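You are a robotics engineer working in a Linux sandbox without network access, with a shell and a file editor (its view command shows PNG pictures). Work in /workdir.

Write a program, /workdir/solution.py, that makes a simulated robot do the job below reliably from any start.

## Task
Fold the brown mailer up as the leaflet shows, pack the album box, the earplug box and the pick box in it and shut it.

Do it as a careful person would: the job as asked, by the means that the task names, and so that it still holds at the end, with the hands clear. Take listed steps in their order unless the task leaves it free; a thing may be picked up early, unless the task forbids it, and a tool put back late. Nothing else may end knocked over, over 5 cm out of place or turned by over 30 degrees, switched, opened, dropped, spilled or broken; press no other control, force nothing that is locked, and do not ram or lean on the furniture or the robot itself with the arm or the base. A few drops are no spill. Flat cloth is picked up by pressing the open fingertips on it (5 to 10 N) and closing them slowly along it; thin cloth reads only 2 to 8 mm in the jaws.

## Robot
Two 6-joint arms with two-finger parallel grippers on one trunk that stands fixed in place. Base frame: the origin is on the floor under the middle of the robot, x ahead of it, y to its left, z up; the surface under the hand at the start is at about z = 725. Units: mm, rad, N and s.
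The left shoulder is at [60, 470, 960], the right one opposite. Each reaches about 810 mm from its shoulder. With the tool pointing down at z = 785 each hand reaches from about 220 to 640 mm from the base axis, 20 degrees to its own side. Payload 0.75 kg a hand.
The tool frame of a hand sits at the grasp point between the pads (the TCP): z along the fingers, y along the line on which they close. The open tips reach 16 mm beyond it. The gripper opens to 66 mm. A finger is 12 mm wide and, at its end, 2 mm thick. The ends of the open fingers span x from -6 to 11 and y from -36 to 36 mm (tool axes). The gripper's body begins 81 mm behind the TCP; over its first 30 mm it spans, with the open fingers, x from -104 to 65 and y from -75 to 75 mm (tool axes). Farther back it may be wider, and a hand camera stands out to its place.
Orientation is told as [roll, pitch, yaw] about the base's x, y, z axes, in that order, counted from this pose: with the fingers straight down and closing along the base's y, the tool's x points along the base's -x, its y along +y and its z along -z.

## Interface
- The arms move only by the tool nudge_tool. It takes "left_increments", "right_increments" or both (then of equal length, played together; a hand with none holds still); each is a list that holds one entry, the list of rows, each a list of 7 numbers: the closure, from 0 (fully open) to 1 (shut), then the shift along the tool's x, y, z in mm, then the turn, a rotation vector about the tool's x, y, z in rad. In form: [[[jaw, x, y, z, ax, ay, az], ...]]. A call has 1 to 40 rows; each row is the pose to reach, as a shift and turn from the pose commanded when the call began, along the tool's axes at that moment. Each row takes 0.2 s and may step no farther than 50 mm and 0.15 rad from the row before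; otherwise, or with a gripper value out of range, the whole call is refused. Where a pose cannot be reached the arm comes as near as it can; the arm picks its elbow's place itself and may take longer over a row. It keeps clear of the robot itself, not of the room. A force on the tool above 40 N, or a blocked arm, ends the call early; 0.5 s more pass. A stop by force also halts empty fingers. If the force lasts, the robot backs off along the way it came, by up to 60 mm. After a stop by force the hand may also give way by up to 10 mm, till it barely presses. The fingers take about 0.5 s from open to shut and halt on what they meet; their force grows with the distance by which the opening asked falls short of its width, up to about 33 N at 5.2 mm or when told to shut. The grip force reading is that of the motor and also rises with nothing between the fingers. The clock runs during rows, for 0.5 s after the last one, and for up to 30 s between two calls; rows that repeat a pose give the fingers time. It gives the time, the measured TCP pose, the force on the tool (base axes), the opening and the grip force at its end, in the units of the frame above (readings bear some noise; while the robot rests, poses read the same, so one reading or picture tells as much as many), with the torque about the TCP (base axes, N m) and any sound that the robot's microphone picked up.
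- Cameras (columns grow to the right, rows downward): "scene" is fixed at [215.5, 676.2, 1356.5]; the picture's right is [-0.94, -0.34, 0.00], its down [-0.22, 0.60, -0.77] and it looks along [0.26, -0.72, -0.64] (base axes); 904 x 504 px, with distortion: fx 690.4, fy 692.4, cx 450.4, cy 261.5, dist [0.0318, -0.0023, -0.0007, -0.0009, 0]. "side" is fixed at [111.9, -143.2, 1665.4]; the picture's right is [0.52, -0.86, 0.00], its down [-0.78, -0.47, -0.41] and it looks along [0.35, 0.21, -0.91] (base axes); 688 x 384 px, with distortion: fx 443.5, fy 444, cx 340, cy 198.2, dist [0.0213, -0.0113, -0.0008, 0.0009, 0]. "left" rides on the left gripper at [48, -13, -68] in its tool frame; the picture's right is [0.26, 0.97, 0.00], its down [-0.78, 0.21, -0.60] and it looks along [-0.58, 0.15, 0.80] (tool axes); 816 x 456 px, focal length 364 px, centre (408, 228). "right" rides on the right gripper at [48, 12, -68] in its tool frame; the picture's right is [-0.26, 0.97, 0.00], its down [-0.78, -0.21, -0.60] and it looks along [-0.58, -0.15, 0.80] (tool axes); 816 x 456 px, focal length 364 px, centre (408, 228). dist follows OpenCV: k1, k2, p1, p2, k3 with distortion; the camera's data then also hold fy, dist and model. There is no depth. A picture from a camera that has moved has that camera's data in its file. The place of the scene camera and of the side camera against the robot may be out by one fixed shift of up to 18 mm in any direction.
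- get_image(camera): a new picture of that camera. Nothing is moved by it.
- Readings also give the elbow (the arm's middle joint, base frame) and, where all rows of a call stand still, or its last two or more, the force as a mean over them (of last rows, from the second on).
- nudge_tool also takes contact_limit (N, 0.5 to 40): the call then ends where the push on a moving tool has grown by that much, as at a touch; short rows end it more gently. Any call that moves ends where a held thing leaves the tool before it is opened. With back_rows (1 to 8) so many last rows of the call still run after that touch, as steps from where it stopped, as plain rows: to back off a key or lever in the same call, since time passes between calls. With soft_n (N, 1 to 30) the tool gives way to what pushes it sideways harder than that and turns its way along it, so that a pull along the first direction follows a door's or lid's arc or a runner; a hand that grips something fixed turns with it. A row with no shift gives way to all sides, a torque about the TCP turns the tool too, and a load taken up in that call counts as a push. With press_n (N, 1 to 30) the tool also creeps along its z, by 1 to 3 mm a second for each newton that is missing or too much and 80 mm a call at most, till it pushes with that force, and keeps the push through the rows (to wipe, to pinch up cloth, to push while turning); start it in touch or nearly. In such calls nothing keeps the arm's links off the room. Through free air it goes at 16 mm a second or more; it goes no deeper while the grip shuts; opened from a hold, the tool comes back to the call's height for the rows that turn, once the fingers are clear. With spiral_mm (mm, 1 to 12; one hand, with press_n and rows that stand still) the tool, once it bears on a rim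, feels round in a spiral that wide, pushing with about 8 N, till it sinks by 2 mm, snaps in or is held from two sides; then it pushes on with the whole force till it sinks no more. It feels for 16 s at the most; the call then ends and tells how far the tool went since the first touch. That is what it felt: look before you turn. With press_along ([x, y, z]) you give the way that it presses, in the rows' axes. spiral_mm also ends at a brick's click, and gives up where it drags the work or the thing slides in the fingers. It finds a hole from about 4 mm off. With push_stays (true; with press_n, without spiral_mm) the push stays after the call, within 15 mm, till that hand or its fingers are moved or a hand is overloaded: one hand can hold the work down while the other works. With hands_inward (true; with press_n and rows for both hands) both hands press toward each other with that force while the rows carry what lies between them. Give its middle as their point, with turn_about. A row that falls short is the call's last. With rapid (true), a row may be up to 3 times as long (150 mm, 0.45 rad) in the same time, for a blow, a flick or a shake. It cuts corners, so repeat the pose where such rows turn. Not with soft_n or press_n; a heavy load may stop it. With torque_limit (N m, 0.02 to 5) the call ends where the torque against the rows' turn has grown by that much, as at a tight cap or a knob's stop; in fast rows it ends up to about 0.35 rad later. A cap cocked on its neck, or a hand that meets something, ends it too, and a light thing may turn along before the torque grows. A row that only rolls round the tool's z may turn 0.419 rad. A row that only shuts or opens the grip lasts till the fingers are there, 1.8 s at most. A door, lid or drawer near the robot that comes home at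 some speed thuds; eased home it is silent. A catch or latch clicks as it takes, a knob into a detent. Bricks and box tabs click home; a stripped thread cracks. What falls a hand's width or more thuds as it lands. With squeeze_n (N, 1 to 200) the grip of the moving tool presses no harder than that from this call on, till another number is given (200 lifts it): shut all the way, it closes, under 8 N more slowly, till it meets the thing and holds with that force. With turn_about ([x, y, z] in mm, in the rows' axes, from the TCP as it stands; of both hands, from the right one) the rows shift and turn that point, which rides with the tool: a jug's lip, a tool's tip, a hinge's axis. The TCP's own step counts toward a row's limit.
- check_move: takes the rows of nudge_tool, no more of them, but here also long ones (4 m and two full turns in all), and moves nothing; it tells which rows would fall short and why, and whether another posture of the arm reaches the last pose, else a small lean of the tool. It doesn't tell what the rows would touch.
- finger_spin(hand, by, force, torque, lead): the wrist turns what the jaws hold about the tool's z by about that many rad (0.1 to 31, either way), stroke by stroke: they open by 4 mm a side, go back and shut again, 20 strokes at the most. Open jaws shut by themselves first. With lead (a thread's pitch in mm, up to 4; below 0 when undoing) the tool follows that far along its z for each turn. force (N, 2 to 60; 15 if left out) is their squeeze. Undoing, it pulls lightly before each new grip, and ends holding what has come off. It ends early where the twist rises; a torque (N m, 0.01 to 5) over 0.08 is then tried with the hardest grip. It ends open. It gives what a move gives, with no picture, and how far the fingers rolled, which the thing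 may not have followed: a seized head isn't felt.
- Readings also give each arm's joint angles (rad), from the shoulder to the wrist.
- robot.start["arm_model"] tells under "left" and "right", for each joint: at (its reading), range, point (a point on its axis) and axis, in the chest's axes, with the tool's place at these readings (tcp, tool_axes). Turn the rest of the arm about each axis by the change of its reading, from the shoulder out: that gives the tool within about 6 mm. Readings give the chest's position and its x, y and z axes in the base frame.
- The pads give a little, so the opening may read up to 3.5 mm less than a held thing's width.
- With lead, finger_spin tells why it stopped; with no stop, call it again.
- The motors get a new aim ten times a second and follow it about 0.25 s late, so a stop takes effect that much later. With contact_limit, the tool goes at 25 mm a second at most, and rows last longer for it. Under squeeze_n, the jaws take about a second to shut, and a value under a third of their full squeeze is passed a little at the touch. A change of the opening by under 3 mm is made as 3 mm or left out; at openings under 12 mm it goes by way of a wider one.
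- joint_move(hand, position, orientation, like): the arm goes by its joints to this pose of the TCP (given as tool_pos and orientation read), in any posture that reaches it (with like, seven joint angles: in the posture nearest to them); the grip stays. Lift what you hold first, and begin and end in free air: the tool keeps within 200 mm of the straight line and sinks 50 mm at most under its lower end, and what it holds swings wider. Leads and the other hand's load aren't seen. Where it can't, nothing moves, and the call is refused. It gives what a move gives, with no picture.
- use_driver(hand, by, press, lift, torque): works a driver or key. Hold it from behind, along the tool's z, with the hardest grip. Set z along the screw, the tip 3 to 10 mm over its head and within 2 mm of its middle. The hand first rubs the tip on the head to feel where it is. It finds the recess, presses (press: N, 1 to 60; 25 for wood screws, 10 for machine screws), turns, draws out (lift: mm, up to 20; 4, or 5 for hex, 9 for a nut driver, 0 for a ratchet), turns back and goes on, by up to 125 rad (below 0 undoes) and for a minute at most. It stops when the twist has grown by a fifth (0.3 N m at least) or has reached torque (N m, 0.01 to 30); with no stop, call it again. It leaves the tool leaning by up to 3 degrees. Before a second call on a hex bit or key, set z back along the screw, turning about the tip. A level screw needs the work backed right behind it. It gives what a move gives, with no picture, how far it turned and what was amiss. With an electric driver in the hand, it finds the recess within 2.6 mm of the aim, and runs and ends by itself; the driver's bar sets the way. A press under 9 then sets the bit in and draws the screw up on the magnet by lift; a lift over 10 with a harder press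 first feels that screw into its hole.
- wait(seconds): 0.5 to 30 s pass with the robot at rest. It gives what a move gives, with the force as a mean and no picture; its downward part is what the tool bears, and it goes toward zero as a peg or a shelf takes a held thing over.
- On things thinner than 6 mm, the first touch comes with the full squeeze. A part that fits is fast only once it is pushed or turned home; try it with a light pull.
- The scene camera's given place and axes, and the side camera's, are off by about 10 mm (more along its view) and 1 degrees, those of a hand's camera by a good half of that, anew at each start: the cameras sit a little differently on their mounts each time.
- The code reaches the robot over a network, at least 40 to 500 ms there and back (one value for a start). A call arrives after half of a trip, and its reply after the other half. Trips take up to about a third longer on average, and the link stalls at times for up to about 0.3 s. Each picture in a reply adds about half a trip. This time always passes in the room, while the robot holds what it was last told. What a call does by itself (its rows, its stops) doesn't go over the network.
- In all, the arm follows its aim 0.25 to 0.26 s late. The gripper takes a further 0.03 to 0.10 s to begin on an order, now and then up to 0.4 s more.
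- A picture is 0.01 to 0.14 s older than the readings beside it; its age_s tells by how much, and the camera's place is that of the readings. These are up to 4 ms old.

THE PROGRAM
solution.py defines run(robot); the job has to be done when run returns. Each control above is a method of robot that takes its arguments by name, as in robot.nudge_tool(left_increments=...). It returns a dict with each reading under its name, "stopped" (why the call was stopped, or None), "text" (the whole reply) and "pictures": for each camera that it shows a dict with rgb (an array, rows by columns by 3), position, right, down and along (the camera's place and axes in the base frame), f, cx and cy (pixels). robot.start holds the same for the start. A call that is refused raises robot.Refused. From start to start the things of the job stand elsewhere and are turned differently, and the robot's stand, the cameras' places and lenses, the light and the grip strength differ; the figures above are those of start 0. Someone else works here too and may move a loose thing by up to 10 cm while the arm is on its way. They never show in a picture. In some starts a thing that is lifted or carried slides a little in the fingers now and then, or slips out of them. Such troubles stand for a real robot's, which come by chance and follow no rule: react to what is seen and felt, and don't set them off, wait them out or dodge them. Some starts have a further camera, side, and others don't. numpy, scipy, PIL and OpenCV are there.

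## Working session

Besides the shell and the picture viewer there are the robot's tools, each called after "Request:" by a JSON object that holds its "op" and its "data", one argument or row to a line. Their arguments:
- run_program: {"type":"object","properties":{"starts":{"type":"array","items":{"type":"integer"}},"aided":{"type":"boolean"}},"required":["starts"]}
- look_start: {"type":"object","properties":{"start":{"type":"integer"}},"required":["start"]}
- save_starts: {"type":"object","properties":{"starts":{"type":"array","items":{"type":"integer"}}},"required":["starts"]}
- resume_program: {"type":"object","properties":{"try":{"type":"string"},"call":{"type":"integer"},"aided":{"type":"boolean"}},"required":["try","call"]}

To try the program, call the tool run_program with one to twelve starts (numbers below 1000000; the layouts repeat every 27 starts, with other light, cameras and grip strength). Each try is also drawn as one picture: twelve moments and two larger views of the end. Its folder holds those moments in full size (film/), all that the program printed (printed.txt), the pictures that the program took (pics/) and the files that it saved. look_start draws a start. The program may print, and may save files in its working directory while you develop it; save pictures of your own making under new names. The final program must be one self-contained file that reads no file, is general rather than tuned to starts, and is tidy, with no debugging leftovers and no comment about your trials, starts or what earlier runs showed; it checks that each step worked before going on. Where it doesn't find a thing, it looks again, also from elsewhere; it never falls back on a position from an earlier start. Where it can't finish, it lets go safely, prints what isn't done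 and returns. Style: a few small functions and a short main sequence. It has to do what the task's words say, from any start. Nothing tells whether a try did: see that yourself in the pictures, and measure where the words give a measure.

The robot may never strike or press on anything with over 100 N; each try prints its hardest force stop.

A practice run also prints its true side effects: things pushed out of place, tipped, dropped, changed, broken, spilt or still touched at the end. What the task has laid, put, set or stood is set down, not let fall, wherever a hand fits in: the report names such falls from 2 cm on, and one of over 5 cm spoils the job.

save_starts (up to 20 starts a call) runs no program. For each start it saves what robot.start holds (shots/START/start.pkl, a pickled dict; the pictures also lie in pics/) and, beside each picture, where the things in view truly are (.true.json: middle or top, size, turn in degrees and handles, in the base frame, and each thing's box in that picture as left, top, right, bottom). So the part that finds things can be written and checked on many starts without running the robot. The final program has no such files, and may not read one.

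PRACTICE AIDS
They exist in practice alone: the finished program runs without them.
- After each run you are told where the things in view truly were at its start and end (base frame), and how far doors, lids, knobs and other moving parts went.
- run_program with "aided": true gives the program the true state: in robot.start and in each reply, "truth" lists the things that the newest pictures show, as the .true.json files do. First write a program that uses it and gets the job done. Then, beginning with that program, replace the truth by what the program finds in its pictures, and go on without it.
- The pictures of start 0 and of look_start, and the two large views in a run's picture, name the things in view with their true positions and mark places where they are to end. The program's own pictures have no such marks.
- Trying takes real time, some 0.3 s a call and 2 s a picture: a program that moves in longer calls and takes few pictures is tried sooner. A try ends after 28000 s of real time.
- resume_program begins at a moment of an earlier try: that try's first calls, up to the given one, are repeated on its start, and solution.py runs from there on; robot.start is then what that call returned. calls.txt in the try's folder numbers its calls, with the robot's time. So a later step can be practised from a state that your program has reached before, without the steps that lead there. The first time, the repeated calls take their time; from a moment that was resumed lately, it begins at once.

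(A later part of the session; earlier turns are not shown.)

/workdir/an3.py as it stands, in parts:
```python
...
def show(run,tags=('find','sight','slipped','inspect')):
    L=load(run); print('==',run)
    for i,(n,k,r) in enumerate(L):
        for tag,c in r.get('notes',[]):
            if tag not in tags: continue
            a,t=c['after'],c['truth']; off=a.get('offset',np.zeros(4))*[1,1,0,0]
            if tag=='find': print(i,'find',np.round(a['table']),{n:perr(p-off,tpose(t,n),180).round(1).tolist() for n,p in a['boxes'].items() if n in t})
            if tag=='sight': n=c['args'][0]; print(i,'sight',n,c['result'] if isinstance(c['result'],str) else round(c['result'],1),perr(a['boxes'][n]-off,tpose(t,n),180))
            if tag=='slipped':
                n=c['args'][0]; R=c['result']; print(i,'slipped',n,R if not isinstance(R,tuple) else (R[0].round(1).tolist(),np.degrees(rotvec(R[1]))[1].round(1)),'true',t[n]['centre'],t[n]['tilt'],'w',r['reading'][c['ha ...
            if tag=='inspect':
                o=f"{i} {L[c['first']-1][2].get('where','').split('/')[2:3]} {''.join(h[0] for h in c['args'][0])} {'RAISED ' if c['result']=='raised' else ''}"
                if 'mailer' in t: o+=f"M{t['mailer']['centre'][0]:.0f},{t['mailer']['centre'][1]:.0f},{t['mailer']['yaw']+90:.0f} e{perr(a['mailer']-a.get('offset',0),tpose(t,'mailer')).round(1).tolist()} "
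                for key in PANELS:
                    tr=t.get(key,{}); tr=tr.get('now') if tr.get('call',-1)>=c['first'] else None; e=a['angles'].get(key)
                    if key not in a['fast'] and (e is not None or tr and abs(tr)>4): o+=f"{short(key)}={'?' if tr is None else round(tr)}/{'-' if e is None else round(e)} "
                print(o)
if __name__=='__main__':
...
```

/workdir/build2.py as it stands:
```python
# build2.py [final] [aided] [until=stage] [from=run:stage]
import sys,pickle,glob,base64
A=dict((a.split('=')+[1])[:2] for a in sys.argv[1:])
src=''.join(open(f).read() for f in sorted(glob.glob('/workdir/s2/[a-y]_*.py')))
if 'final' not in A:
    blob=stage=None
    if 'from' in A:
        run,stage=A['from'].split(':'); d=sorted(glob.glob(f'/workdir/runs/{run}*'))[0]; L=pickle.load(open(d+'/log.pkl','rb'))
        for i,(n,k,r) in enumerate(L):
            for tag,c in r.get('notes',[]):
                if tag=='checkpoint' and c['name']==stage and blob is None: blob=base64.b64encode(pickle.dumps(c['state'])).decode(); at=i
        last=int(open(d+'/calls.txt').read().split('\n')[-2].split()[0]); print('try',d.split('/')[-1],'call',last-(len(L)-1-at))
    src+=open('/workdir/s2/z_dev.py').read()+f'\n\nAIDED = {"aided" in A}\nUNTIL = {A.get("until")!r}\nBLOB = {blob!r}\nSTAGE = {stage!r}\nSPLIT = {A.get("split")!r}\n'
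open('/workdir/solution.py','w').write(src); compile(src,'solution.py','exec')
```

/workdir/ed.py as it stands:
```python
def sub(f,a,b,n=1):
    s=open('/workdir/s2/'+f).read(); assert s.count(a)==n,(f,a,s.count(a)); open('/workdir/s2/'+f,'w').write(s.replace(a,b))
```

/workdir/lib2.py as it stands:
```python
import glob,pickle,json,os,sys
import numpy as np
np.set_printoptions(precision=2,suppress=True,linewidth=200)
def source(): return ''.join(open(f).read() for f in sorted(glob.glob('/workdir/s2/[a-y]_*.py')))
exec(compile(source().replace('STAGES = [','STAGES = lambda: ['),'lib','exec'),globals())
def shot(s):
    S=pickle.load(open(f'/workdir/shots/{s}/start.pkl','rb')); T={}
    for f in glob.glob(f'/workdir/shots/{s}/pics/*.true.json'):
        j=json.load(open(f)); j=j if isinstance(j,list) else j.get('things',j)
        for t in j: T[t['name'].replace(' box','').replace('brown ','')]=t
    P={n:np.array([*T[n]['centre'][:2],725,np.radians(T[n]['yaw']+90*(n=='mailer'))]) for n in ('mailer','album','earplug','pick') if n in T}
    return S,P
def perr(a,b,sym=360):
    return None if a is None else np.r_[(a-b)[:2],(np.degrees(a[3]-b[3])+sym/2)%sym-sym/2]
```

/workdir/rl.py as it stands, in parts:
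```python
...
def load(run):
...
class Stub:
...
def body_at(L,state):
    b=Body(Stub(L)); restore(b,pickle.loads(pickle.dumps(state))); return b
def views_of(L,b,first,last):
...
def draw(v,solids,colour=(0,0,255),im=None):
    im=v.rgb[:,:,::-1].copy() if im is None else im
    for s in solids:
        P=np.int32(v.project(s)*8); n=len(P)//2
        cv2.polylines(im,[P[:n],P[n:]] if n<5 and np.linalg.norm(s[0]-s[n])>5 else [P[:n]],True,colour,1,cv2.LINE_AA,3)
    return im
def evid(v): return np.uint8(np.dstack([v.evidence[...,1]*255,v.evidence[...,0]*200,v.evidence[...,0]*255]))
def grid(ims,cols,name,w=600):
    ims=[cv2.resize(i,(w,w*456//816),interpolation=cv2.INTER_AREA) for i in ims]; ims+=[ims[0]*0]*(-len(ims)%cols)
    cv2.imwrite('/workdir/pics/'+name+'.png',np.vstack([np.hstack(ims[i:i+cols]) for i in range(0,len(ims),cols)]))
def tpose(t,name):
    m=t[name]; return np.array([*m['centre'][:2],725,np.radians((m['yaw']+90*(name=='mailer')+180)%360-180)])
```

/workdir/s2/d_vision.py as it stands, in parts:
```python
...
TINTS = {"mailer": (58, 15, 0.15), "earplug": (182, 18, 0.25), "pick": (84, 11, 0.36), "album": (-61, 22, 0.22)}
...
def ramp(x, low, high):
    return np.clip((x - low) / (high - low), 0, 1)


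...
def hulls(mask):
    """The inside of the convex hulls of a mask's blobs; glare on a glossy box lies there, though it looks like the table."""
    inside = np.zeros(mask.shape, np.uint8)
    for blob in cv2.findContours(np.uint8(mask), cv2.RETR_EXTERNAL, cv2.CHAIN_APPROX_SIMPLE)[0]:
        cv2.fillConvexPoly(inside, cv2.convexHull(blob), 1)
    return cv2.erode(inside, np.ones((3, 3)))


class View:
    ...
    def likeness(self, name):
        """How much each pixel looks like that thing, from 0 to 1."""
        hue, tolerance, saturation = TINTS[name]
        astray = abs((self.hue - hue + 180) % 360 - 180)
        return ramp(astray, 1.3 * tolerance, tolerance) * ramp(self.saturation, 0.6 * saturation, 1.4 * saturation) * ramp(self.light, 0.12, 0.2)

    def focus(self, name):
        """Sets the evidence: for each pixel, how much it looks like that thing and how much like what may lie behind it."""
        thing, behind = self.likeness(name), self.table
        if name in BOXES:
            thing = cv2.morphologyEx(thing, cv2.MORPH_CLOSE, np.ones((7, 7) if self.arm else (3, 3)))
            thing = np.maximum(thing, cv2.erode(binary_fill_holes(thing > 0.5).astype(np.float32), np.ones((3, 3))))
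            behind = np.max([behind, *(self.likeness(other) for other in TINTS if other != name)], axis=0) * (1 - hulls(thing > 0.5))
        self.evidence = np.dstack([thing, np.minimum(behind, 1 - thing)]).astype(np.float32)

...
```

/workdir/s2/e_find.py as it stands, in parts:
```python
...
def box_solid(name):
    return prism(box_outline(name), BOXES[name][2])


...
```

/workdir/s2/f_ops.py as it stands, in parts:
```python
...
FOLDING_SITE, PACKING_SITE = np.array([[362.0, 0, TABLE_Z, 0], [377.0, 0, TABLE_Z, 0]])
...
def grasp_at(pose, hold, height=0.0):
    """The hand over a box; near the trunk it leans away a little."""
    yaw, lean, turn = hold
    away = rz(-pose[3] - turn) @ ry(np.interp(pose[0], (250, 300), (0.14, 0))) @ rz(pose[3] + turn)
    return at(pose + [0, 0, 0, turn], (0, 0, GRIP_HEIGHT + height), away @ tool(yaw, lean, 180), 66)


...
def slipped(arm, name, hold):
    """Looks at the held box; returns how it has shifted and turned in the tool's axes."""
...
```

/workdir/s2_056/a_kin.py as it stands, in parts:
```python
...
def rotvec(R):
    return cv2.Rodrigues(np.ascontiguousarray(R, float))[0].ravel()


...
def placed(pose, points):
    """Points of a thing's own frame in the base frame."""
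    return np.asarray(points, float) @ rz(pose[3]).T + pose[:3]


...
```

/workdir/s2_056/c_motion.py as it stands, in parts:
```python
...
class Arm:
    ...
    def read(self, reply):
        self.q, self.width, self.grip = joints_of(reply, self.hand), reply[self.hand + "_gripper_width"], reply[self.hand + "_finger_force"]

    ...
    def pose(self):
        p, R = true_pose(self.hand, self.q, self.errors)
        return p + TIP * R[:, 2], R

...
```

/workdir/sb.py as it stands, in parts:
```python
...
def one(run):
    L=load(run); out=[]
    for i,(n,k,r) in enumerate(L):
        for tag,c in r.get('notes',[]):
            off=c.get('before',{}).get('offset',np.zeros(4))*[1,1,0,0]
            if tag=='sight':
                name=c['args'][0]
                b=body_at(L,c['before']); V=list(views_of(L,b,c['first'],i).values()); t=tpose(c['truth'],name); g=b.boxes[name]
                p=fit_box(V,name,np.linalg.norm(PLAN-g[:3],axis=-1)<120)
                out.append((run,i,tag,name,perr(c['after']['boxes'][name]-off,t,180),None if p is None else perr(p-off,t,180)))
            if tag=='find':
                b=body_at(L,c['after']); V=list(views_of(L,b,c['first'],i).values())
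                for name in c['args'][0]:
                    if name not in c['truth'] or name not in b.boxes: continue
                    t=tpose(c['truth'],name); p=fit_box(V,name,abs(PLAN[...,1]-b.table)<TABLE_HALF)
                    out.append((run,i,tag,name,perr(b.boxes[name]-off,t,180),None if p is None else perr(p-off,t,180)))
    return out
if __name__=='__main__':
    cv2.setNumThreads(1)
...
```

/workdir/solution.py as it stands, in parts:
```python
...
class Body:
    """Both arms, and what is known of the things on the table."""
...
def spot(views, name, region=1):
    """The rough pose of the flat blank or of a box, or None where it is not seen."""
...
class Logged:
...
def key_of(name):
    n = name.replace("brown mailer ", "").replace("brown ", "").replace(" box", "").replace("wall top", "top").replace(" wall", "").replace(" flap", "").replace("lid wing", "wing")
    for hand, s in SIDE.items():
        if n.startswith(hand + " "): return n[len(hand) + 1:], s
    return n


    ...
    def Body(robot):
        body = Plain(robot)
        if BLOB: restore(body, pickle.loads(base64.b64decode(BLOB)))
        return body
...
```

View /workdir/pics/vs.png

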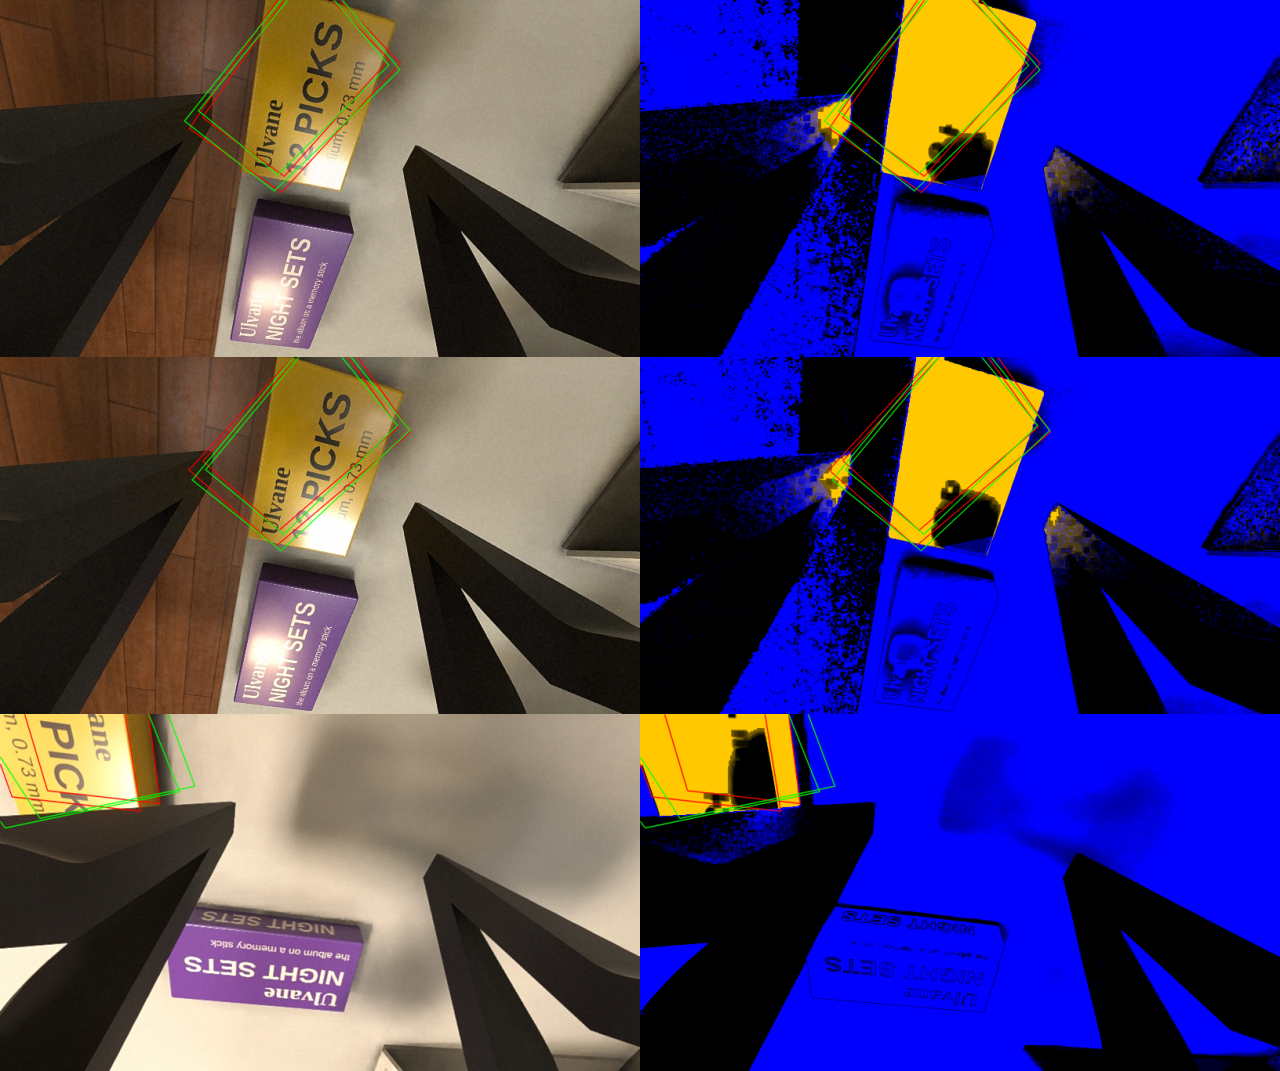

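```bash
cd /workdir && python3 - <<'E'
from ed import sub
sub('d_vision.py','''            behind = np.max([behind, *(self.likeness(other) for other in TINTS if other != name)], axis=0) * (1 - hulls(thing > 0.5))
''','''            inside = hulls(thing > 0.5)
            thing = np.maximum(thing, inside * ramp(self.light, 1.0, 1.1))
            behind = np.max([behind, *(self.likeness(other) for other in TINTS if other != name)], axis=0) * (1 - inside)
''')
s=open('sb.py').read()
s=s.replace("""    return out
if __name""","""            if tag=='slipped':
                name,hold=c['args']; b=body_at(L,c['before']); V=list(views_of(L,b,c['first'],i).values()); arm=getattr(b,c['hand'])
                globals()['slipped'].__globals__['look']=lambda *a:V[0]
                f=lambda R:np.array([99,99,99.]) if isinstance(R,str) else np.r_[R[0][[0,2]],np.degrees(rotvec(R[1]))[1]]
                try: R=slipped(arm,name,hold)
                except Lost: R='raised'
                if abs(f(R)-f(c['result'])).max()>1.5: print(run,i,'slipped',name,f(c['result']),f(R),flush=True)
    return out
if __name""")
open('sb.py','w').write(s)
E
time python3 sb.py 048 049 050 056 | cut -c1-150 | tail -70
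```

```text
048_start4 93 slipped album [-1.98  2.17 -0.18] [-1.22 -2.3   5.69]
048_start7 74 slipped album [ 0.21  5.48 -0.53] [ 8.35  0.92 -4.46]
050_start26 78 slipped album [-0.7   1.29 -5.09] [-0.49 -2.97  1.62]
sight 229 bad logged 23 bad now 6 median 2.6725941289264545 2.619429143652942
find 235 bad logged 4 bad now 4 median 2.3206428703128705 2.3206428703128705
049_start0 67 find earplug [[8, 6, 1], [8, 6, 1]]
049_start0 71 sight pick [[-4, 8, 1], [-5, 8, 1]]
049_start0 86 find pick [[-6, 6, 1], [-6, 6, 1]]
049_start0 452 sight pick [[-7, 8, 1], [-7, 8, 1]]
049_start12 52 sight pick [[-21, 82, 2], None]
049_start12 83 find pick [[-7, 5, 0], [-7, 5, 0]]
049_start14 90 sight album [[-77, -48, 7], [2, 0, 0]]
049_start3 52 sight earplug [[9, 9, 3], [4, 3, 1]]
049_start8 426 sight earplug [[-4, -4, 44], [-2, -3, 0]]
050_start10 52 sight earplug [[12, -7, -50], [0, -1, 1]]
050_start20 52 sight earplug [[-3, -4, -43], [-3, -1, -1]]
056_start271 71 sight album [[3, -77, 0], None]
056_start277 382 sight earplug [[36, 4, 1], [3, 4, 0]]
056_start277 390 sight earplug [[41, 4, 1], [3, 3, 0]]
056_start277 409 sight earplug [[36, 4, 0], [3, 4, 0]]
056_start277 417 sight earplug [[40, 7, 7], [2, 4, 0]]
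056_start277 436 sight earplug [[40, 4, 1], [3, 3, 1]]
056_start277 444 sight earplug [[36, 4, 1], [3, 3, 0]]
056_start277 484 sight pick [[93, -7, -6], [-4, 20, 2]]
056_start280 416 sight earplug [[38, 0, 1], [1, -1, 1]]
056_start282 68 find pick [[-9, 2, -3], [-9, 2, -3]]
056_start282 72 sight album [[41, -41, -2], None]
056_start282 435 sight pick [[15, 5, 0], [-3, 5, 1]]
056_start282 439 sight pick [[4, 17, -37], [-3, 5, 0]]
056_start282 444 sight pick [[0, 15, -29], [-3, 6, 1]]
056_start282 465 sight pick [[15, 5, 1], [-3, 5, 1]]
056_start293 383 sight earplug [[16, 0, 0], [-2, -3, 0]]
real	3m30.115s
user	6m34.268s
sys	0m2.716s
```

```bash
cd /workdir && cat > sb3.py <<'E'
from rl import *
ims=[]
for a in sys.argv[1:]:
    run,i=a.split(':'); i=int(i); L=load(run); c=[c for t,c in L[i][2]['notes'] if t=='slipped'][0]
    name,hold=c['args']; b=body_at(L,c['before']); V=list(views_of(L,b,c['first'],i).values()); arm=getattr(b,c['hand']); v=V[0]
    slipped.__globals__['look']=lambda *a:v
    R=slipped(arm,name,hold); grasp,(p,RR)=grasp_at(PACKING_SITE,hold),arm.pose(); own=(placed(PACKING_SITE,box_solid(name))-grasp.p)@grasp.R
    S=lambda r:[p+(own@r[1].T+r[0])@RR.T]
    print(a,c['truth'][name]['tilt'],hold)
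    f=lambda im:draw(v,S(c['result']),(0,255,0),draw(v,S(R),(0,0,255),im))
    ims+=[f(None),f(evid(v))]
grid(ims,2,'vs',640)
E
python3 sb3.py 048_start4:93 048_start7:74 050_start26:78
```

```text
048_start4:93 0 (0, 0, 0)
048_start7:74 2 (0, 0, 0)
050_start26:78 0 (0, 0, 0)
```

View /workdir/pics/vs.png

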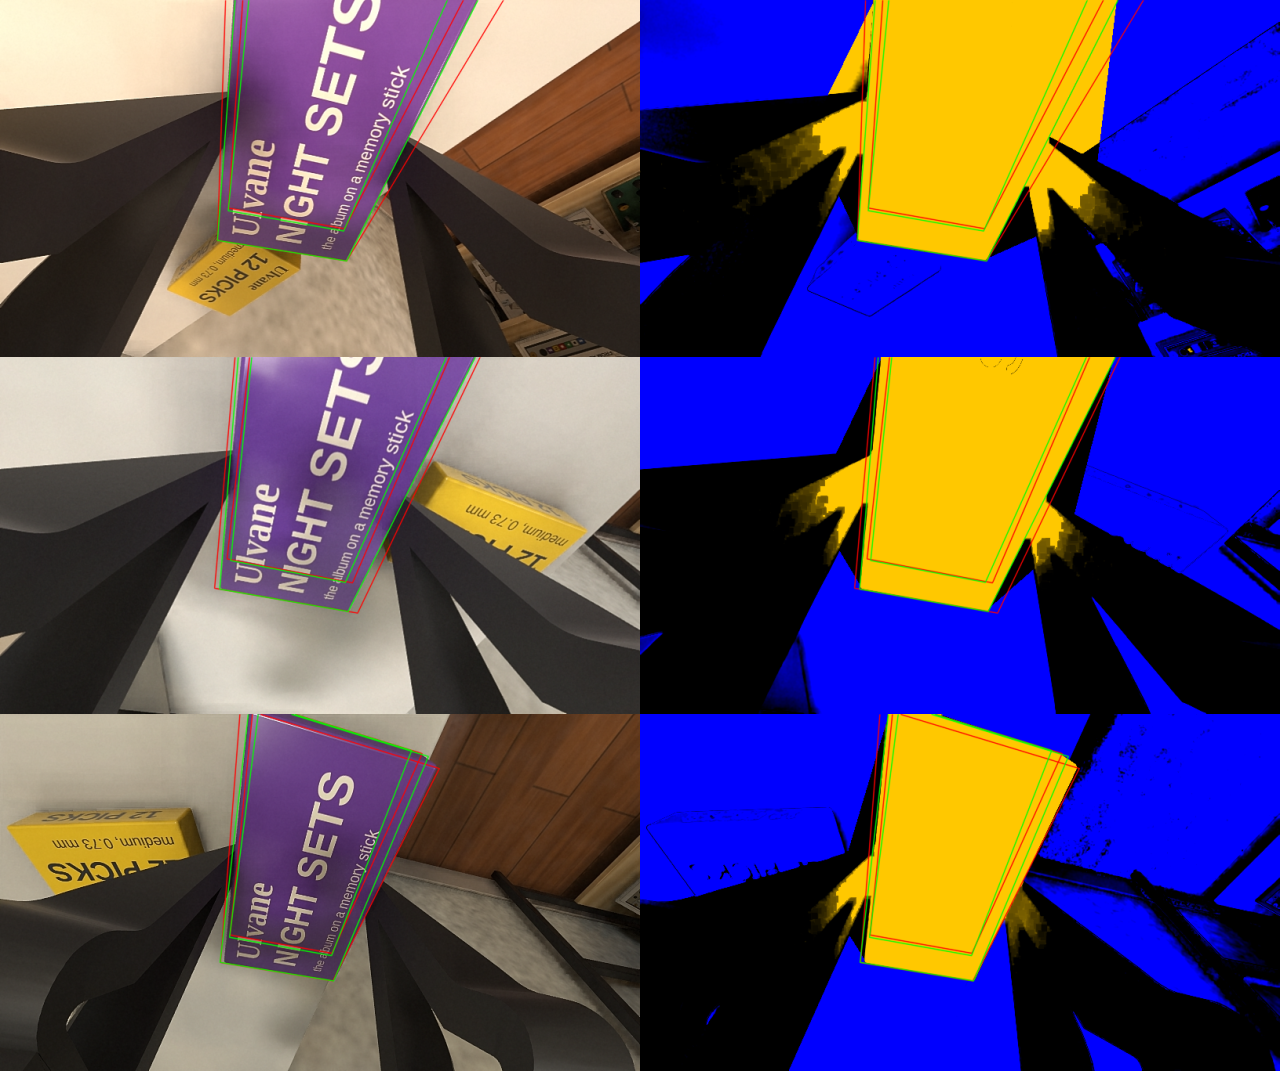

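```bash
cd /workdir && python3 - <<'E'
from ed import sub
sub('d_vision.py','''inside = hulls(thing > 0.5)''','''inside = hulls((thing > 0.5) & (self.light > 0.36))''')
E
time python3 sb.py 048 049 050 056 | cut -c1-150 | tail -70
```

```text
sight 229 bad logged 23 bad now 6 median 2.6725941289264545 2.619429143652942
find 235 bad logged 4 bad now 4 median 2.3206428703128705 2.3206428703128705
049_start0 67 find earplug [[8, 6, 1], [8, 6, 1]]
049_start0 71 sight pick [[-4, 8, 1], [-5, 8, 1]]
049_start0 86 find pick [[-6, 6, 1], [-6, 6, 1]]
049_start0 452 sight pick [[-7, 8, 1], [-7, 8, 1]]
049_start12 52 sight pick [[-21, 82, 2], None]
049_start12 83 find pick [[-7, 5, 0], [-7, 5, 0]]
049_start14 90 sight album [[-77, -48, 7], [2, 0, 0]]
049_start3 52 sight earplug [[9, 9, 3], [4, 3, 1]]
049_start8 426 sight earplug [[-4, -4, 44], [-2, -3, 0]]
050_start10 52 sight earplug [[12, -7, -50], [0, -1, 1]]
050_start20 52 sight earplug [[-3, -4, -43], [-3, -1, -1]]
056_start271 71 sight album [[3, -77, 0], None]
056_start277 382 sight earplug [[36, 4, 1], [3, 4, 0]]
056_start277 390 sight earplug [[41, 4, 1], [3, 3, 0]]
056_start277 409 sight earplug [[36, 4, 0], [3, 4, 0]]
056_start277 417 sight earplug [[40, 7, 7], [2, 4, 0]]
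056_start277 436 sight earplug [[40, 4, 1], [3, 3, 1]]
056_start277 444 sight earplug [[36, 4, 1], [3, 3, 0]]
056_start277 484 sight pick [[93, -7, -6], [-4, 20, 2]]
056_start280 416 sight earplug [[38, 0, 1], [1, -1, 1]]
056_start282 68 find pick [[-9, 2, -3], [-9, 2, -3]]
056_start282 72 sight album [[41, -41, -2], None]
056_start282 435 sight pick [[15, 5, 0], [-3, 5, 1]]
056_start282 439 sight pick [[4, 17, -37], [-3, 5, 0]]
056_start282 444 sight pick [[0, 15, -29], [-3, 7, 0]]
056_start282 465 sight pick [[15, 5, 1], [-3, 5, 1]]
056_start293 383 sight earplug [[16, 0, 0], [-2, -3, 0]]
real	3m30.177s
user	6m33.006s
sys	0m2.627s
```

```bash
cd /workdir && python3 an3.py 056_start281 | sed -n 1,32p | cut -c1-170; cat st.py | head -30
```

```text
== 056_start281
48 find 8.0 {'album': [-1.6, 1.3, 0.1], 'pick': [-1.4, 1.3, 0.3], 'earplug': [2.0, 0.6, 0.3]}
52 sight earplug 2.8 [ 0.06 -1.34 -0.13]
59 slipped earplug ([-0.3, 0.0, 1.3], np.float64(-1.8)) true [509.0, -303.0, 762.0] 0 w 46.6
68 find 8.0 {'album': [-1.6, 1.3, 0.1], 'pick': [-1.4, 1.3, 0.3], 'earplug': [2.2, 1.3, -0.1]}
72 sight album 2.4 [0.63 0.29 0.1 ]
78 slipped album ([-1.1, 0.0, 2.1], np.float64(0.3)) true [500.0, 297.0, 761.0] 0 w 48.8
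87 find 8.0 {'album': [-2.7, 0.5, -0.1], 'pick': [-1.4, 1.3, 0.3], 'earplug': [2.2, 1.3, -0.1]}
92 ['lift_back'] lr M362,-7,34 e[0.1, -0.2, 0.0] 
102 ['lift_back'] lr M339,-10,6 e[0.5, 0.5, 0.3] back=?/0 Lbe=0/-1 
112 ['lift_back'] lr M336,-4,0 e[0.5, 0.6, 0.4] back=?/-1 Lbe=0/-1 
127 ['lift_back'] lr M337,-3,0 e[-0.5, 0.5, 0.4] back=?/0 Lbe=3/4 
142 ['lift_back'] lr M337,-2,0 e[-0.3, 0.1, 0.5] back=?/0 Lbe=26/26 
157 ['lift_back'] lr M338,-2,0 e[-0.0, 0.8, 0.2] back=?/36 Lbe=27/28 
167 ['raise_lid'] lr M362,-4,0 e[-0.5, 0.6, -0.2] back=?/33 Lbe=27/27 
178 ['raise_lid'] l M363,-3,0 e[1.7, 0.8, 0.0] back=65/65 lid=?/9 Lbe=?/22 
184 ['raise_lid'] lr M363,-3,0 e[1.3, 0.8, -0.3] back=?/65 lid=?/8 Lbe=20/22 
199 ['lift_front'] lr M363,-3,0 e[0.3, 1.0, -0.2] back=?/64 lid=?/8 Lfe=?/-2 Lbe=20/22 
214 ['lift_front'] lr M363,-3,0 e[0.8, -0.4, -0.3] back=?/64 lid=?/9 Lfe=?/-1 Lbe=20/21 
229 ['lift_front'] lr M363,-2,0 e[0.1, 0.2, -0.2] back=?/64 lid=?/8 Lfe=?/-3 Lbe=20/21 
244 ['lift_front'] lr M363,-2,0 e[1.2, 1.0, -0.2] back=?/64 lid=?/8 Lfe=?/-2 Lbe=20/22 
259 ['lift_front'] lr M363,-1,0 e[0.6, 1.1, -0.1] back=?/63 lid=?/9 Lfe=?/-2 Lbe=20/22 
270 ['retire'] lr M363,-1,0 e[0.6, 0.5, -0.1] back=?/63 lid=?/8 Lfe=?/-3 Lbe=20/21 
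285 ['lift_front'] lr M363,1,0 e[1.4, 2.0, -0.1] back=?/62 lid=?/8 Lfe=19/20 Lbe=20/23 
301 ['lift_front'] lr M365,1,-1 e[-0.1, 1.7, 0.2] front=?/52 back=?/62 lid=?/9 Lfe=20/20 Lbe=20/22 
313 ['stand_walls'] l M365,2,-1 e[0.4, 1.0, 0.2] front=41/42 back=93/92 lid=?/7 Lfe=14/14 Lbe=?/-29 Rbe=-32/-31 
322 ['stand_walls'] l M370,3,-2 e[0.7, 0.1, -0.0] front=85/85 back=91/91 lid=?/6 Lfe=-3/-3 Lbe=?/-29 Rfe=-10/-9 Rbe=-32/-30 
328 ['stand_walls'] lr M370,3,-2 e[-0.1, 0.7, -0.1] front=?/85 back=?/91 lid=?/6 Lfe=-3/-4 Lbe=-32/-29 Rfe=-10/-10 Rbe=-32/-31 
335 ['fold_ears'] l M372,-2,0 e[-0.3, 0.8, -0.4] front=91/91 back=89/88 lid=5/7 Lfe=-3/-3 Lbe=?/-29 Rfe=-10/-8 Rbe=-32/-34 
343 ['fold_ears'] l M372,-2,0 e[1.3, 0.0, -0.1] front=90/92 back=89/87 lid=5/8 Lfe=86/75 Lbe=?/-31 Rfe=-10/-8 Rbe=-32/-33 
351 ['fold_ears'] l M372,-2,0 e[0.7, 0.9, -0.1] front=91/91 back=77/76 lid=5/8 Lfe=86/75 Lbe=79/86 Rfe=-10/-6 Rbe=-32/-33 
358 ['fold_ears'] lr M374,-1,0 e[-0.1, 1.6, 0.4] front=?/85 back=?/77 lid=?/6 Lfe=86/74 Lbe=79/83 Rfe=-10/-9 Rbe=?/-34 
# st.py regex RUN... : trace lines of the calls whose 'where' matches
import sys,re,io,contextlib
pat=sys.argv[1]; only=sys.argv[2].split(',') if sys.argv[2]!='-' else None; runs=sys.argv[3:]; sys.argv=sys.argv[:1]
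import tr,glob
from rl import *
tr.ONLY=only
for run in [d.split('/')[-1] for r in runs for d in sorted(glob.glob('/workdir/runs/'+r+'*'))]:
    L=load(run); ids={i for i,(n,k,r) in enumerate(L) if re.search(pat,r.get('where',''))}
    b=io.StringIO()
    with contextlib.redirect_stdout(b): tr.trace(run,0,9999)
    print(run)
    for l in b.getvalue().split('\n'):
        if l and int(l.split()[0]) in ids: print(' ',l)
```

```bash
cd /workdir && DIG=1 python3 st.py '(lift_back|lift_front)/.*prise_ear$' - 056_start281 | cut -c1-190 | head -60; cat tr.py
```

```text
056_start281
  117 prise_ear l(79,131,6.9)(79,95,23.7)F(-4,4,1) |M337,-3,0 Router=0.0 Lbe=0.1 Lwing=0.1 Rtop=0.0 Ltop=-0.0 Linner=-0.0 Louter=0.0 Rbe=0.1 lid=0.0 back=0.0 Rwing=0.1
  118 prise_ear l(80,123,0.7)(79,86,18.1)F(-3,16,8) |M337,-3,0 Router=0.0 Lbe=0.1 Lwing=0.1 Rtop=0.0 Ltop=-0.0 Linner=-0.0 Louter=0.0 Rbe=0.1 lid=0.0 back=0.0 Rwing=0.1
  119 prise_ear l(79,123,0.9)(79,86,18.2)F(2,10,-5) |M337,-3,0 Router=0.0 Lbe=0.6 Lwing=0.1 Rtop=-0.0 Ltop=-0.0 Linner=-0.0 Louter=0.0 Rbe=0.1 lid=0.0 back=0.0 Rwing=0.1
  120 prise_ear l(69,98,32.4)(69,62,48.9)F(0,0,-4) |M337,-3,0 Router=0.0 Lbe=3.2 Lwing=0.1 Rtop=-0.0 Ltop=-0.0 Linner=-0.0 Louter=0.0 Rbe=0.1 lid=0.0 back=0.0 Rwing=0.1
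  121 prise_ear l(81,139,87.9)(81,104,104.7)F(5,-4,-3) |M337,-3,0 Router=0.0 Lbe=3.2 Lwing=0.1 Rtop=-0.0 Ltop=-0.0 Linner=-0.0 Louter=0.0 Rbe=0.1 lid=0.0 back=0.0 Rwing=0.1
  132 prise_ear l(80,133,6.2)(80,96,23.5)F(-1,1,1) |M337,-3,0 Router=0.0 Lbe=3.2 Lwing=0.1 Rtop=-0.0 Ltop=-0.0 Linner=-0.0 Louter=0.0 Rbe=0.1 lid=0.0 back=0.0 Rwing=0.1
  133 prise_ear l(77,123,1.2)(77,84,19.0)F(-3,14,7) |M337,-3,0 Router=0.0 Lbe=3.1 Lwing=0.1 Rtop=-0.0 Ltop=-0.0 Linner=-0.0 Louter=0.0 Rbe=0.1 lid=0.0 back=0.0 Rwing=0.1
  134 prise_ear l(76,123,1.2)(76,85,18.5)F(2,10,-5) |M337,-3,0 Router=0.0 Lbe=3.6 Lwing=0.1 Rtop=-0.0 Ltop=-0.0 Linner=-0.0 Louter=0.0 Rbe=0.1 lid=0.0 back=0.0 Rwing=0.1
  135 prise_ear l(70,102,29.8)(69,65,46.3)F(-2,2,-5) |M337,-3,0 Router=0.0 Lbe=57.4 Lwing=0.1 Rtop=-0.0 Ltop=-0.0 Linner=-0.0 Louter=0.0 Rbe=0.1 lid=0.0 back=0.0 Rwing=0.1
  136 prise_ear l(81,141,86.5)(81,105,103.2)F(5,-4,-4) |M337,-3,0 Router=0.0 Lbe=26.4 Lwing=0.1 Rtop=-0.0 Ltop=-0.0 Linner=-0.0 Louter=0.0 Rbe=0.1 lid=0.0 back=0.0 Rwing=0.1
  189 prise_ear l(-80,133,5.0)(-81,96,22.7)F(-2,2,0) |M363,-3,0 Rfe=1.4 front=0.0 Router=0.0 Lbe=19.8 Rtop=1.2 Ltop=1.2 Linner=1.2 Louter=0.0 Rbe=-1.4 Lfe=0.0 back=65.0
  190 prise_ear l(-82,120,2.6)(-83,84,19.6)F(-2,12,8) |M363,-3,0 Rfe=1.4 front=0.0 Router=0.0 Lbe=19.8 Rtop=1.2 Ltop=1.2 Linner=1.2 Louter=0.0 Rbe=-1.4 Lfe=0.0 back=65.0
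  191 prise_ear l(-82,120,4.4)(-83,83,21.8)F(5,7,-5) |M363,-3,0 Rfe=1.4 front=0.0 Router=0.0 Lbe=19.8 Rtop=1.2 Ltop=1.2 Linner=1.2 Louter=0.0 Rbe=-1.4 Lfe=2.5 back=65.0
  192 prise_ear l(-85,103,35.9)(-86,68,52.2)F(-1,2,-3) |M363,-3,0 Rfe=1.4 front=0.0 Router=0.0 Lbe=19.8 Rtop=1.2 Ltop=1.2 Linner=1.2 Louter=-0.0 Rbe=-1.4 Lfe=-0.0 back=65.0
  193 prise_ear l(-80,140,87.7)(-80,105,104.2)F(3,-4,-3) |M363,-3,0 Rfe=1.4 front=0.0 Router=0.0 Lbe=19.8 Rtop=1.2 Ltop=1.2 Linner=1.2 Louter=-0.0 Rbe=-1.4 Lfe=0.0 back=65.0
  204 prise_ear l(-81,133,5.8)(-81,96,23.2)F(-1,2,-0) |M363,-3,0 Rfe=1.4 front=0.0 Router=0.0 Lbe=19.8 Rtop=1.2 Ltop=1.1 Linner=1.2 Louter=0.0 Rbe=-1.4 Lfe=0.0 back=64.7
  205 prise_ear l(-87,120,2.3)(-88,82,20.1)F(-1,7,4) |M363,-3,0 Rfe=1.3 front=0.0 Router=0.0 Lbe=19.8 Rtop=1.1 Ltop=1.1 Linner=1.2 Louter=0.0 Rbe=-1.4 Lfe=0.0 back=64.6
  206 prise_ear l(-87,119,5.1)(-88,83,22.2)F(2,6,-5) |M363,-3,0 Rfe=1.3 front=0.0 Router=0.0 Lbe=19.8 Rtop=1.1 Ltop=1.1 Linner=1.2 Louter=0.0 Rbe=-1.4 Lfe=3.2 back=64.6
  207 prise_ear l(-87,105,34.6)(-88,70,50.9)F(-0,1,-4) |M363,-3,0 Rfe=1.3 front=0.0 Router=0.0 Lbe=19.8 Rtop=1.1 Ltop=1.1 Linner=1.2 Louter=0.0 Rbe=-1.4 Lfe=-0.0 back=64.6
  208 prise_ear l(-81,141,87.8)(-82,105,104.2)F(3,-4,-3) |M363,-3,0 Rfe=1.3 front=0.0 Router=0.0 Lbe=19.8 Rtop=1.1 Ltop=1.1 Linner=1.2 Louter=0.0 Rbe=-1.4 Lfe=-0.0 back=64.6
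  219 prise_ear l(-80,129,6.5)(-80,92,24.1)F(-0,1,1) |M363,-2,0 Rfe=1.3 front=0.0 Router=0.0 Lbe=19.8 Rtop=1.1 Ltop=1.0 Linner=1.1 Louter=0.0 Rbe=-1.3 Lfe=0.0 back=64.1
  220 prise_ear l(-84,120,2.0)(-85,83,19.3)F(-2,14,11) |M363,-2,0 Rfe=1.3 front=0.0 Router=0.0 Lbe=19.9 Rtop=1.1 Ltop=1.0 Linner=1.1 Louter=0.0 Rbe=-1.3 Lfe=-0.0 back=64.1
  221 prise_ear l(-84,119,3.8)(-84,83,20.9)F(1,8,-5) |M363,-2,0 Rfe=1.3 front=0.0 Router=0.0 Lbe=19.9 Rtop=1.1 Ltop=1.0 Linner=1.1 Louter=0.0 Rbe=-1.3 Lfe=2.0 back=64.1
  222 prise_ear l(-87,103,35.5)(-88,67,51.8)F(-0,2,-4) |M363,-2,0 Rfe=1.3 front=0.0 Router=0.0 Lbe=19.9 Rtop=1.1 Ltop=1.0 Linner=1.1 Louter=0.0 Rbe=-1.3 Lfe=-0.0 back=64.1
  223 prise_ear l(-81,139,87.5)(-81,104,103.8)F(3,-4,-4) |M363,-2,0 Rfe=1.3 front=0.0 Router=0.0 Lbe=19.9 Rtop=1.1 Ltop=1.0 Linner=1.1 Louter=0.0 Rbe=-1.3 Lfe=0.0 back=64.1
  234 prise_ear l(-82,133,5.7)(-82,96,23.4)F(-2,3,1) |M363,-2,0 Rfe=1.3 front=0.0 Router=0.0 Lbe=19.9 Rtop=1.0 Ltop=1.0 Linner=1.0 Louter=0.1 Rbe=-1.3 Lfe=0.0 back=63.8
  235 prise_ear l(-83,120,2.7)(-84,84,19.7)F(-1,10,4) |M363,-2,0 Rfe=1.3 front=0.0 Router=0.0 Lbe=19.9 Rtop=1.0 Ltop=1.0 Linner=1.0 Louter=0.1 Rbe=-1.3 Lfe=0.1 back=63.8
  236 prise_ear l(-84,120,4.7)(-85,83,22.2)F(4,7,-5) |M363,-2,0 Rfe=1.3 front=0.0 Router=0.0 Lbe=19.9 Rtop=1.0 Ltop=1.0 Linner=1.0 Louter=0.1 Rbe=-1.3 Lfe=3.3 back=63.8
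  237 prise_ear l(-89,104,35.1)(-90,69,51.4)F(-0,1,-4) |M363,-2,0 Rfe=1.3 front=0.0 Router=0.0 Lbe=19.9 Rtop=1.0 Ltop=1.0 Linner=1.0 Louter=0.1 Rbe=-1.3 Lfe=-0.0 back=63.8
  238 prise_ear l(-81,140,88.2)(-82,105,104.5)F(2,-4,-3) |M363,-2,0 Rfe=1.3 front=0.0 Router=0.0 Lbe=19.9 Rtop=1.0 Ltop=1.0 Linner=1.0 Louter=0.1 Rbe=-1.3 Lfe=-0.0 back=63.8
  249 prise_ear l(-80,132,6.0)(-81,95,23.4)F(-2,3,2) |M363,-1,0 Rfe=1.3 front=0.0 Router=0.0 Lbe=19.9 Rtop=1.0 Ltop=0.9 Linner=1.0 Louter=0.0 Rbe=-1.3 Lfe=0.0 back=63.5
  250 prise_ear l(-83,119,2.5)(-84,83,19.8)F(-2,13,9) |M363,-1,0 Rfe=1.3 front=0.0 Router=0.0 Lbe=19.9 Rtop=1.0 Ltop=0.9 Linner=1.0 Louter=0.0 Rbe=-1.3 Lfe=-0.0 back=63.5
  251 prise_ear l(-83,120,4.7)(-84,83,22.0)F(2,7,-4) |M363,-1,0 Rfe=1.3 front=0.0 Router=0.0 Lbe=19.9 Rtop=0.9 Ltop=0.9 Linner=1.0 Louter=0.0 Rbe=-1.3 Lfe=3.2 back=63.5
  252 prise_ear l(-87,103,35.1)(-88,67,51.5)F(-0,1,-3) |M363,-1,0 Rfe=1.3 front=0.0 Router=0.0 Lbe=19.9 Rtop=0.9 Ltop=0.9 Linner=1.0 Louter=0.0 Rbe=-1.3 Lfe=-0.0 back=63.5
  253 prise_ear l(-80,140,86.5)(-81,105,102.8)F(3,-3,-4) |M363,-1,0 Rfe=1.3 front=0.0 Router=0.0 Lbe=19.9 Rtop=0.9 Ltop=0.9 Linner=1.0 Louter=0.0 Rbe=-1.3 Lfe=-0.0 back=63.5
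  275 prise_ear l(-81,131,6.1)(-81,93,23.6)F(-2,3,2) |M363,1,0 Rfe=1.2 front=0.0 Router=0.0 Lbe=19.9 Rtop=0.9 Ltop=0.8 Linner=0.9 Louter=0.0 Rbe=-1.3 Lfe=0.1 back=62.8
  276 prise_ear l(-83,119,2.3)(-84,83,19.2)F(-2,12,8) |M363,1,0 Rfe=1.2 front=0.0 Router=0.0 Lbe=19.9 Rtop=0.9 Ltop=0.8 Linner=0.9 Louter=0.1 Rbe=-1.3 Lfe=0.1 back=62.8
  277 prise_ear l(-84,120,4.6)(-84,83,21.5)F(2,9,-5) |M363,1,0 Rfe=1.2 front=0.0 Router=0.0 Lbe=19.9 Rtop=0.9 Ltop=0.8 Linner=0.9 Louter=0.1 Rbe=-1.3 Lfe=3.0 back=62.8
  278 prise_ear l(-84,108,34.5)(-85,72,50.7)F(-2,8,2) |M363,1,0 Rfe=1.2 front=0.0 Router=0.0 Lbe=19.9 Rtop=0.9 Ltop=0.8 Linner=0.9 Louter=0.1 Rbe=-1.3 Lfe=46.1 back=62.8
  279 prise_ear l(-81,137,88.4)(-81,102,104.8)F(3,-4,-3) |M363,1,0 Rfe=1.2 front=0.0 Router=0.0 Lbe=19.9 Rtop=0.9 Ltop=0.8 Linner=0.9 Louter=0.1 Rbe=-1.3 Lfe=19.0 back=62.8
# tr.py run first last : per call, where, fingertips in the mailer's true frame, force, creases
from rl import *
def trace(run,a,b):
    L=load(run); T={}; E=None
    for i,(n,k,r) in enumerate(L):
        for t in r.get('truth') or []: T[key_of(t['name'])]=dict(t,call=i)
        for tag,c in r.get('notes',[]):
            st=c.get('after') or c.get('state'); E={h:st['arms'][h]['errors'] for h in SIDE}; off=st.get('offset',np.zeros(4))
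        if not a<=i<=b or n=='get_image': continue
        o=f"{i} {r.get('where','').split('/')[-1][:11]} "
        if 'mailer' in T and E is not None:
            M=tpose(T,'mailer')+off
            for h in SIDE:
                if h+'_increments' not in k and k.get('hand')!=h: continue
                p,R=true_pose(h,joints_of(r['reading'],h),E[h]); w=r['reading'][h+'_gripper_width']; p=p+16*R[:,2]+4*R[:,0]
                tips=[rz(M[3]).T@(p+f*SIDE[h]*w/2*R[:,1]-M[:3]) for f in ((1,-1) if w>3 else (0,))]
                o+=h[0]+''.join('(%.0f,%.0f,%.1f)'%tuple(t) for t in tips)+'F(%.0f,%.0f,%.0f) '%tuple(r['reading'][h+'_contact_force'])
            m=T['mailer']; o+=f"|{'' if m['call']==i else '~'}M{m['centre'][0]:.0f},{m['centre'][1]:.0f},{m['yaw']+90:.0f}"+(f" t{m['tilt']:.0f}" if m.get('tilt',0)>1 else '')+' '
        o+=' '.join(f"{short(k)}={t['now']:.{DIG}f}" for k,t in T.items() if "now" in t and t["call"]==i and abs(t["now"])>1.5-1.6*DIG and (not ONLY or any(x in short(k) for x in ONLY)))
        print(o+(' STOP' if r.get('stopped') else '')+(' '+r['heard'] if r.get('heard') else ''))
import os
DIG=int(os.environ.get('DIG',0))
ONLY=sys.argv[4].split(',') if len(sys.argv)>4 else None
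if __name__=='__main__': trace(sys.argv[1],int(sys.argv[2]),int(sys.argv[3]))
```

```bash
cd /workdir && cat > sb4.py <<'E'
from rl import *
from multiprocessing import Pool
def one(run):
    L=load(run); b=Body(Stub(L)); ids=[i for i,(n,k,r) in enumerate(L[:8]) if n=='get_image']
    V=list(views_of(L,b,ids[0],ids[-1]).values()); T={key_of(t['name']):t for n,k,r in L[:8] for t in r.get('truth') or []}
    return run,perr(spot(V,'mailer'),tpose(T,'mailer'))
if __name__=='__main__':
    cv2.setNumThreads(1)
    runs=[d.split('/')[-1] for a in sys.argv[1:] for d in sorted(glob.glob(f'/workdir/runs/{a}*'))]
    R=Pool(2).map(one,runs,1); E=np.array([r[1] for r in R]); print(len(E),abs(E).max(0),abs(E).mean(0))
E
python3 sb4.py 048 049 050 056 && cp -r s2 s2_057 && python3 build2.py final && python3 -m pyflakes solution.py 2>&1 | head; wc solution.py; grep -n "truth\|pickle\|open(" solution.py
```

```text
42 [21. 28.  3.] [7.9  7.64 1.24]
python3.13: No module named pyflakes
 1719 10183 78324 solution.py
```

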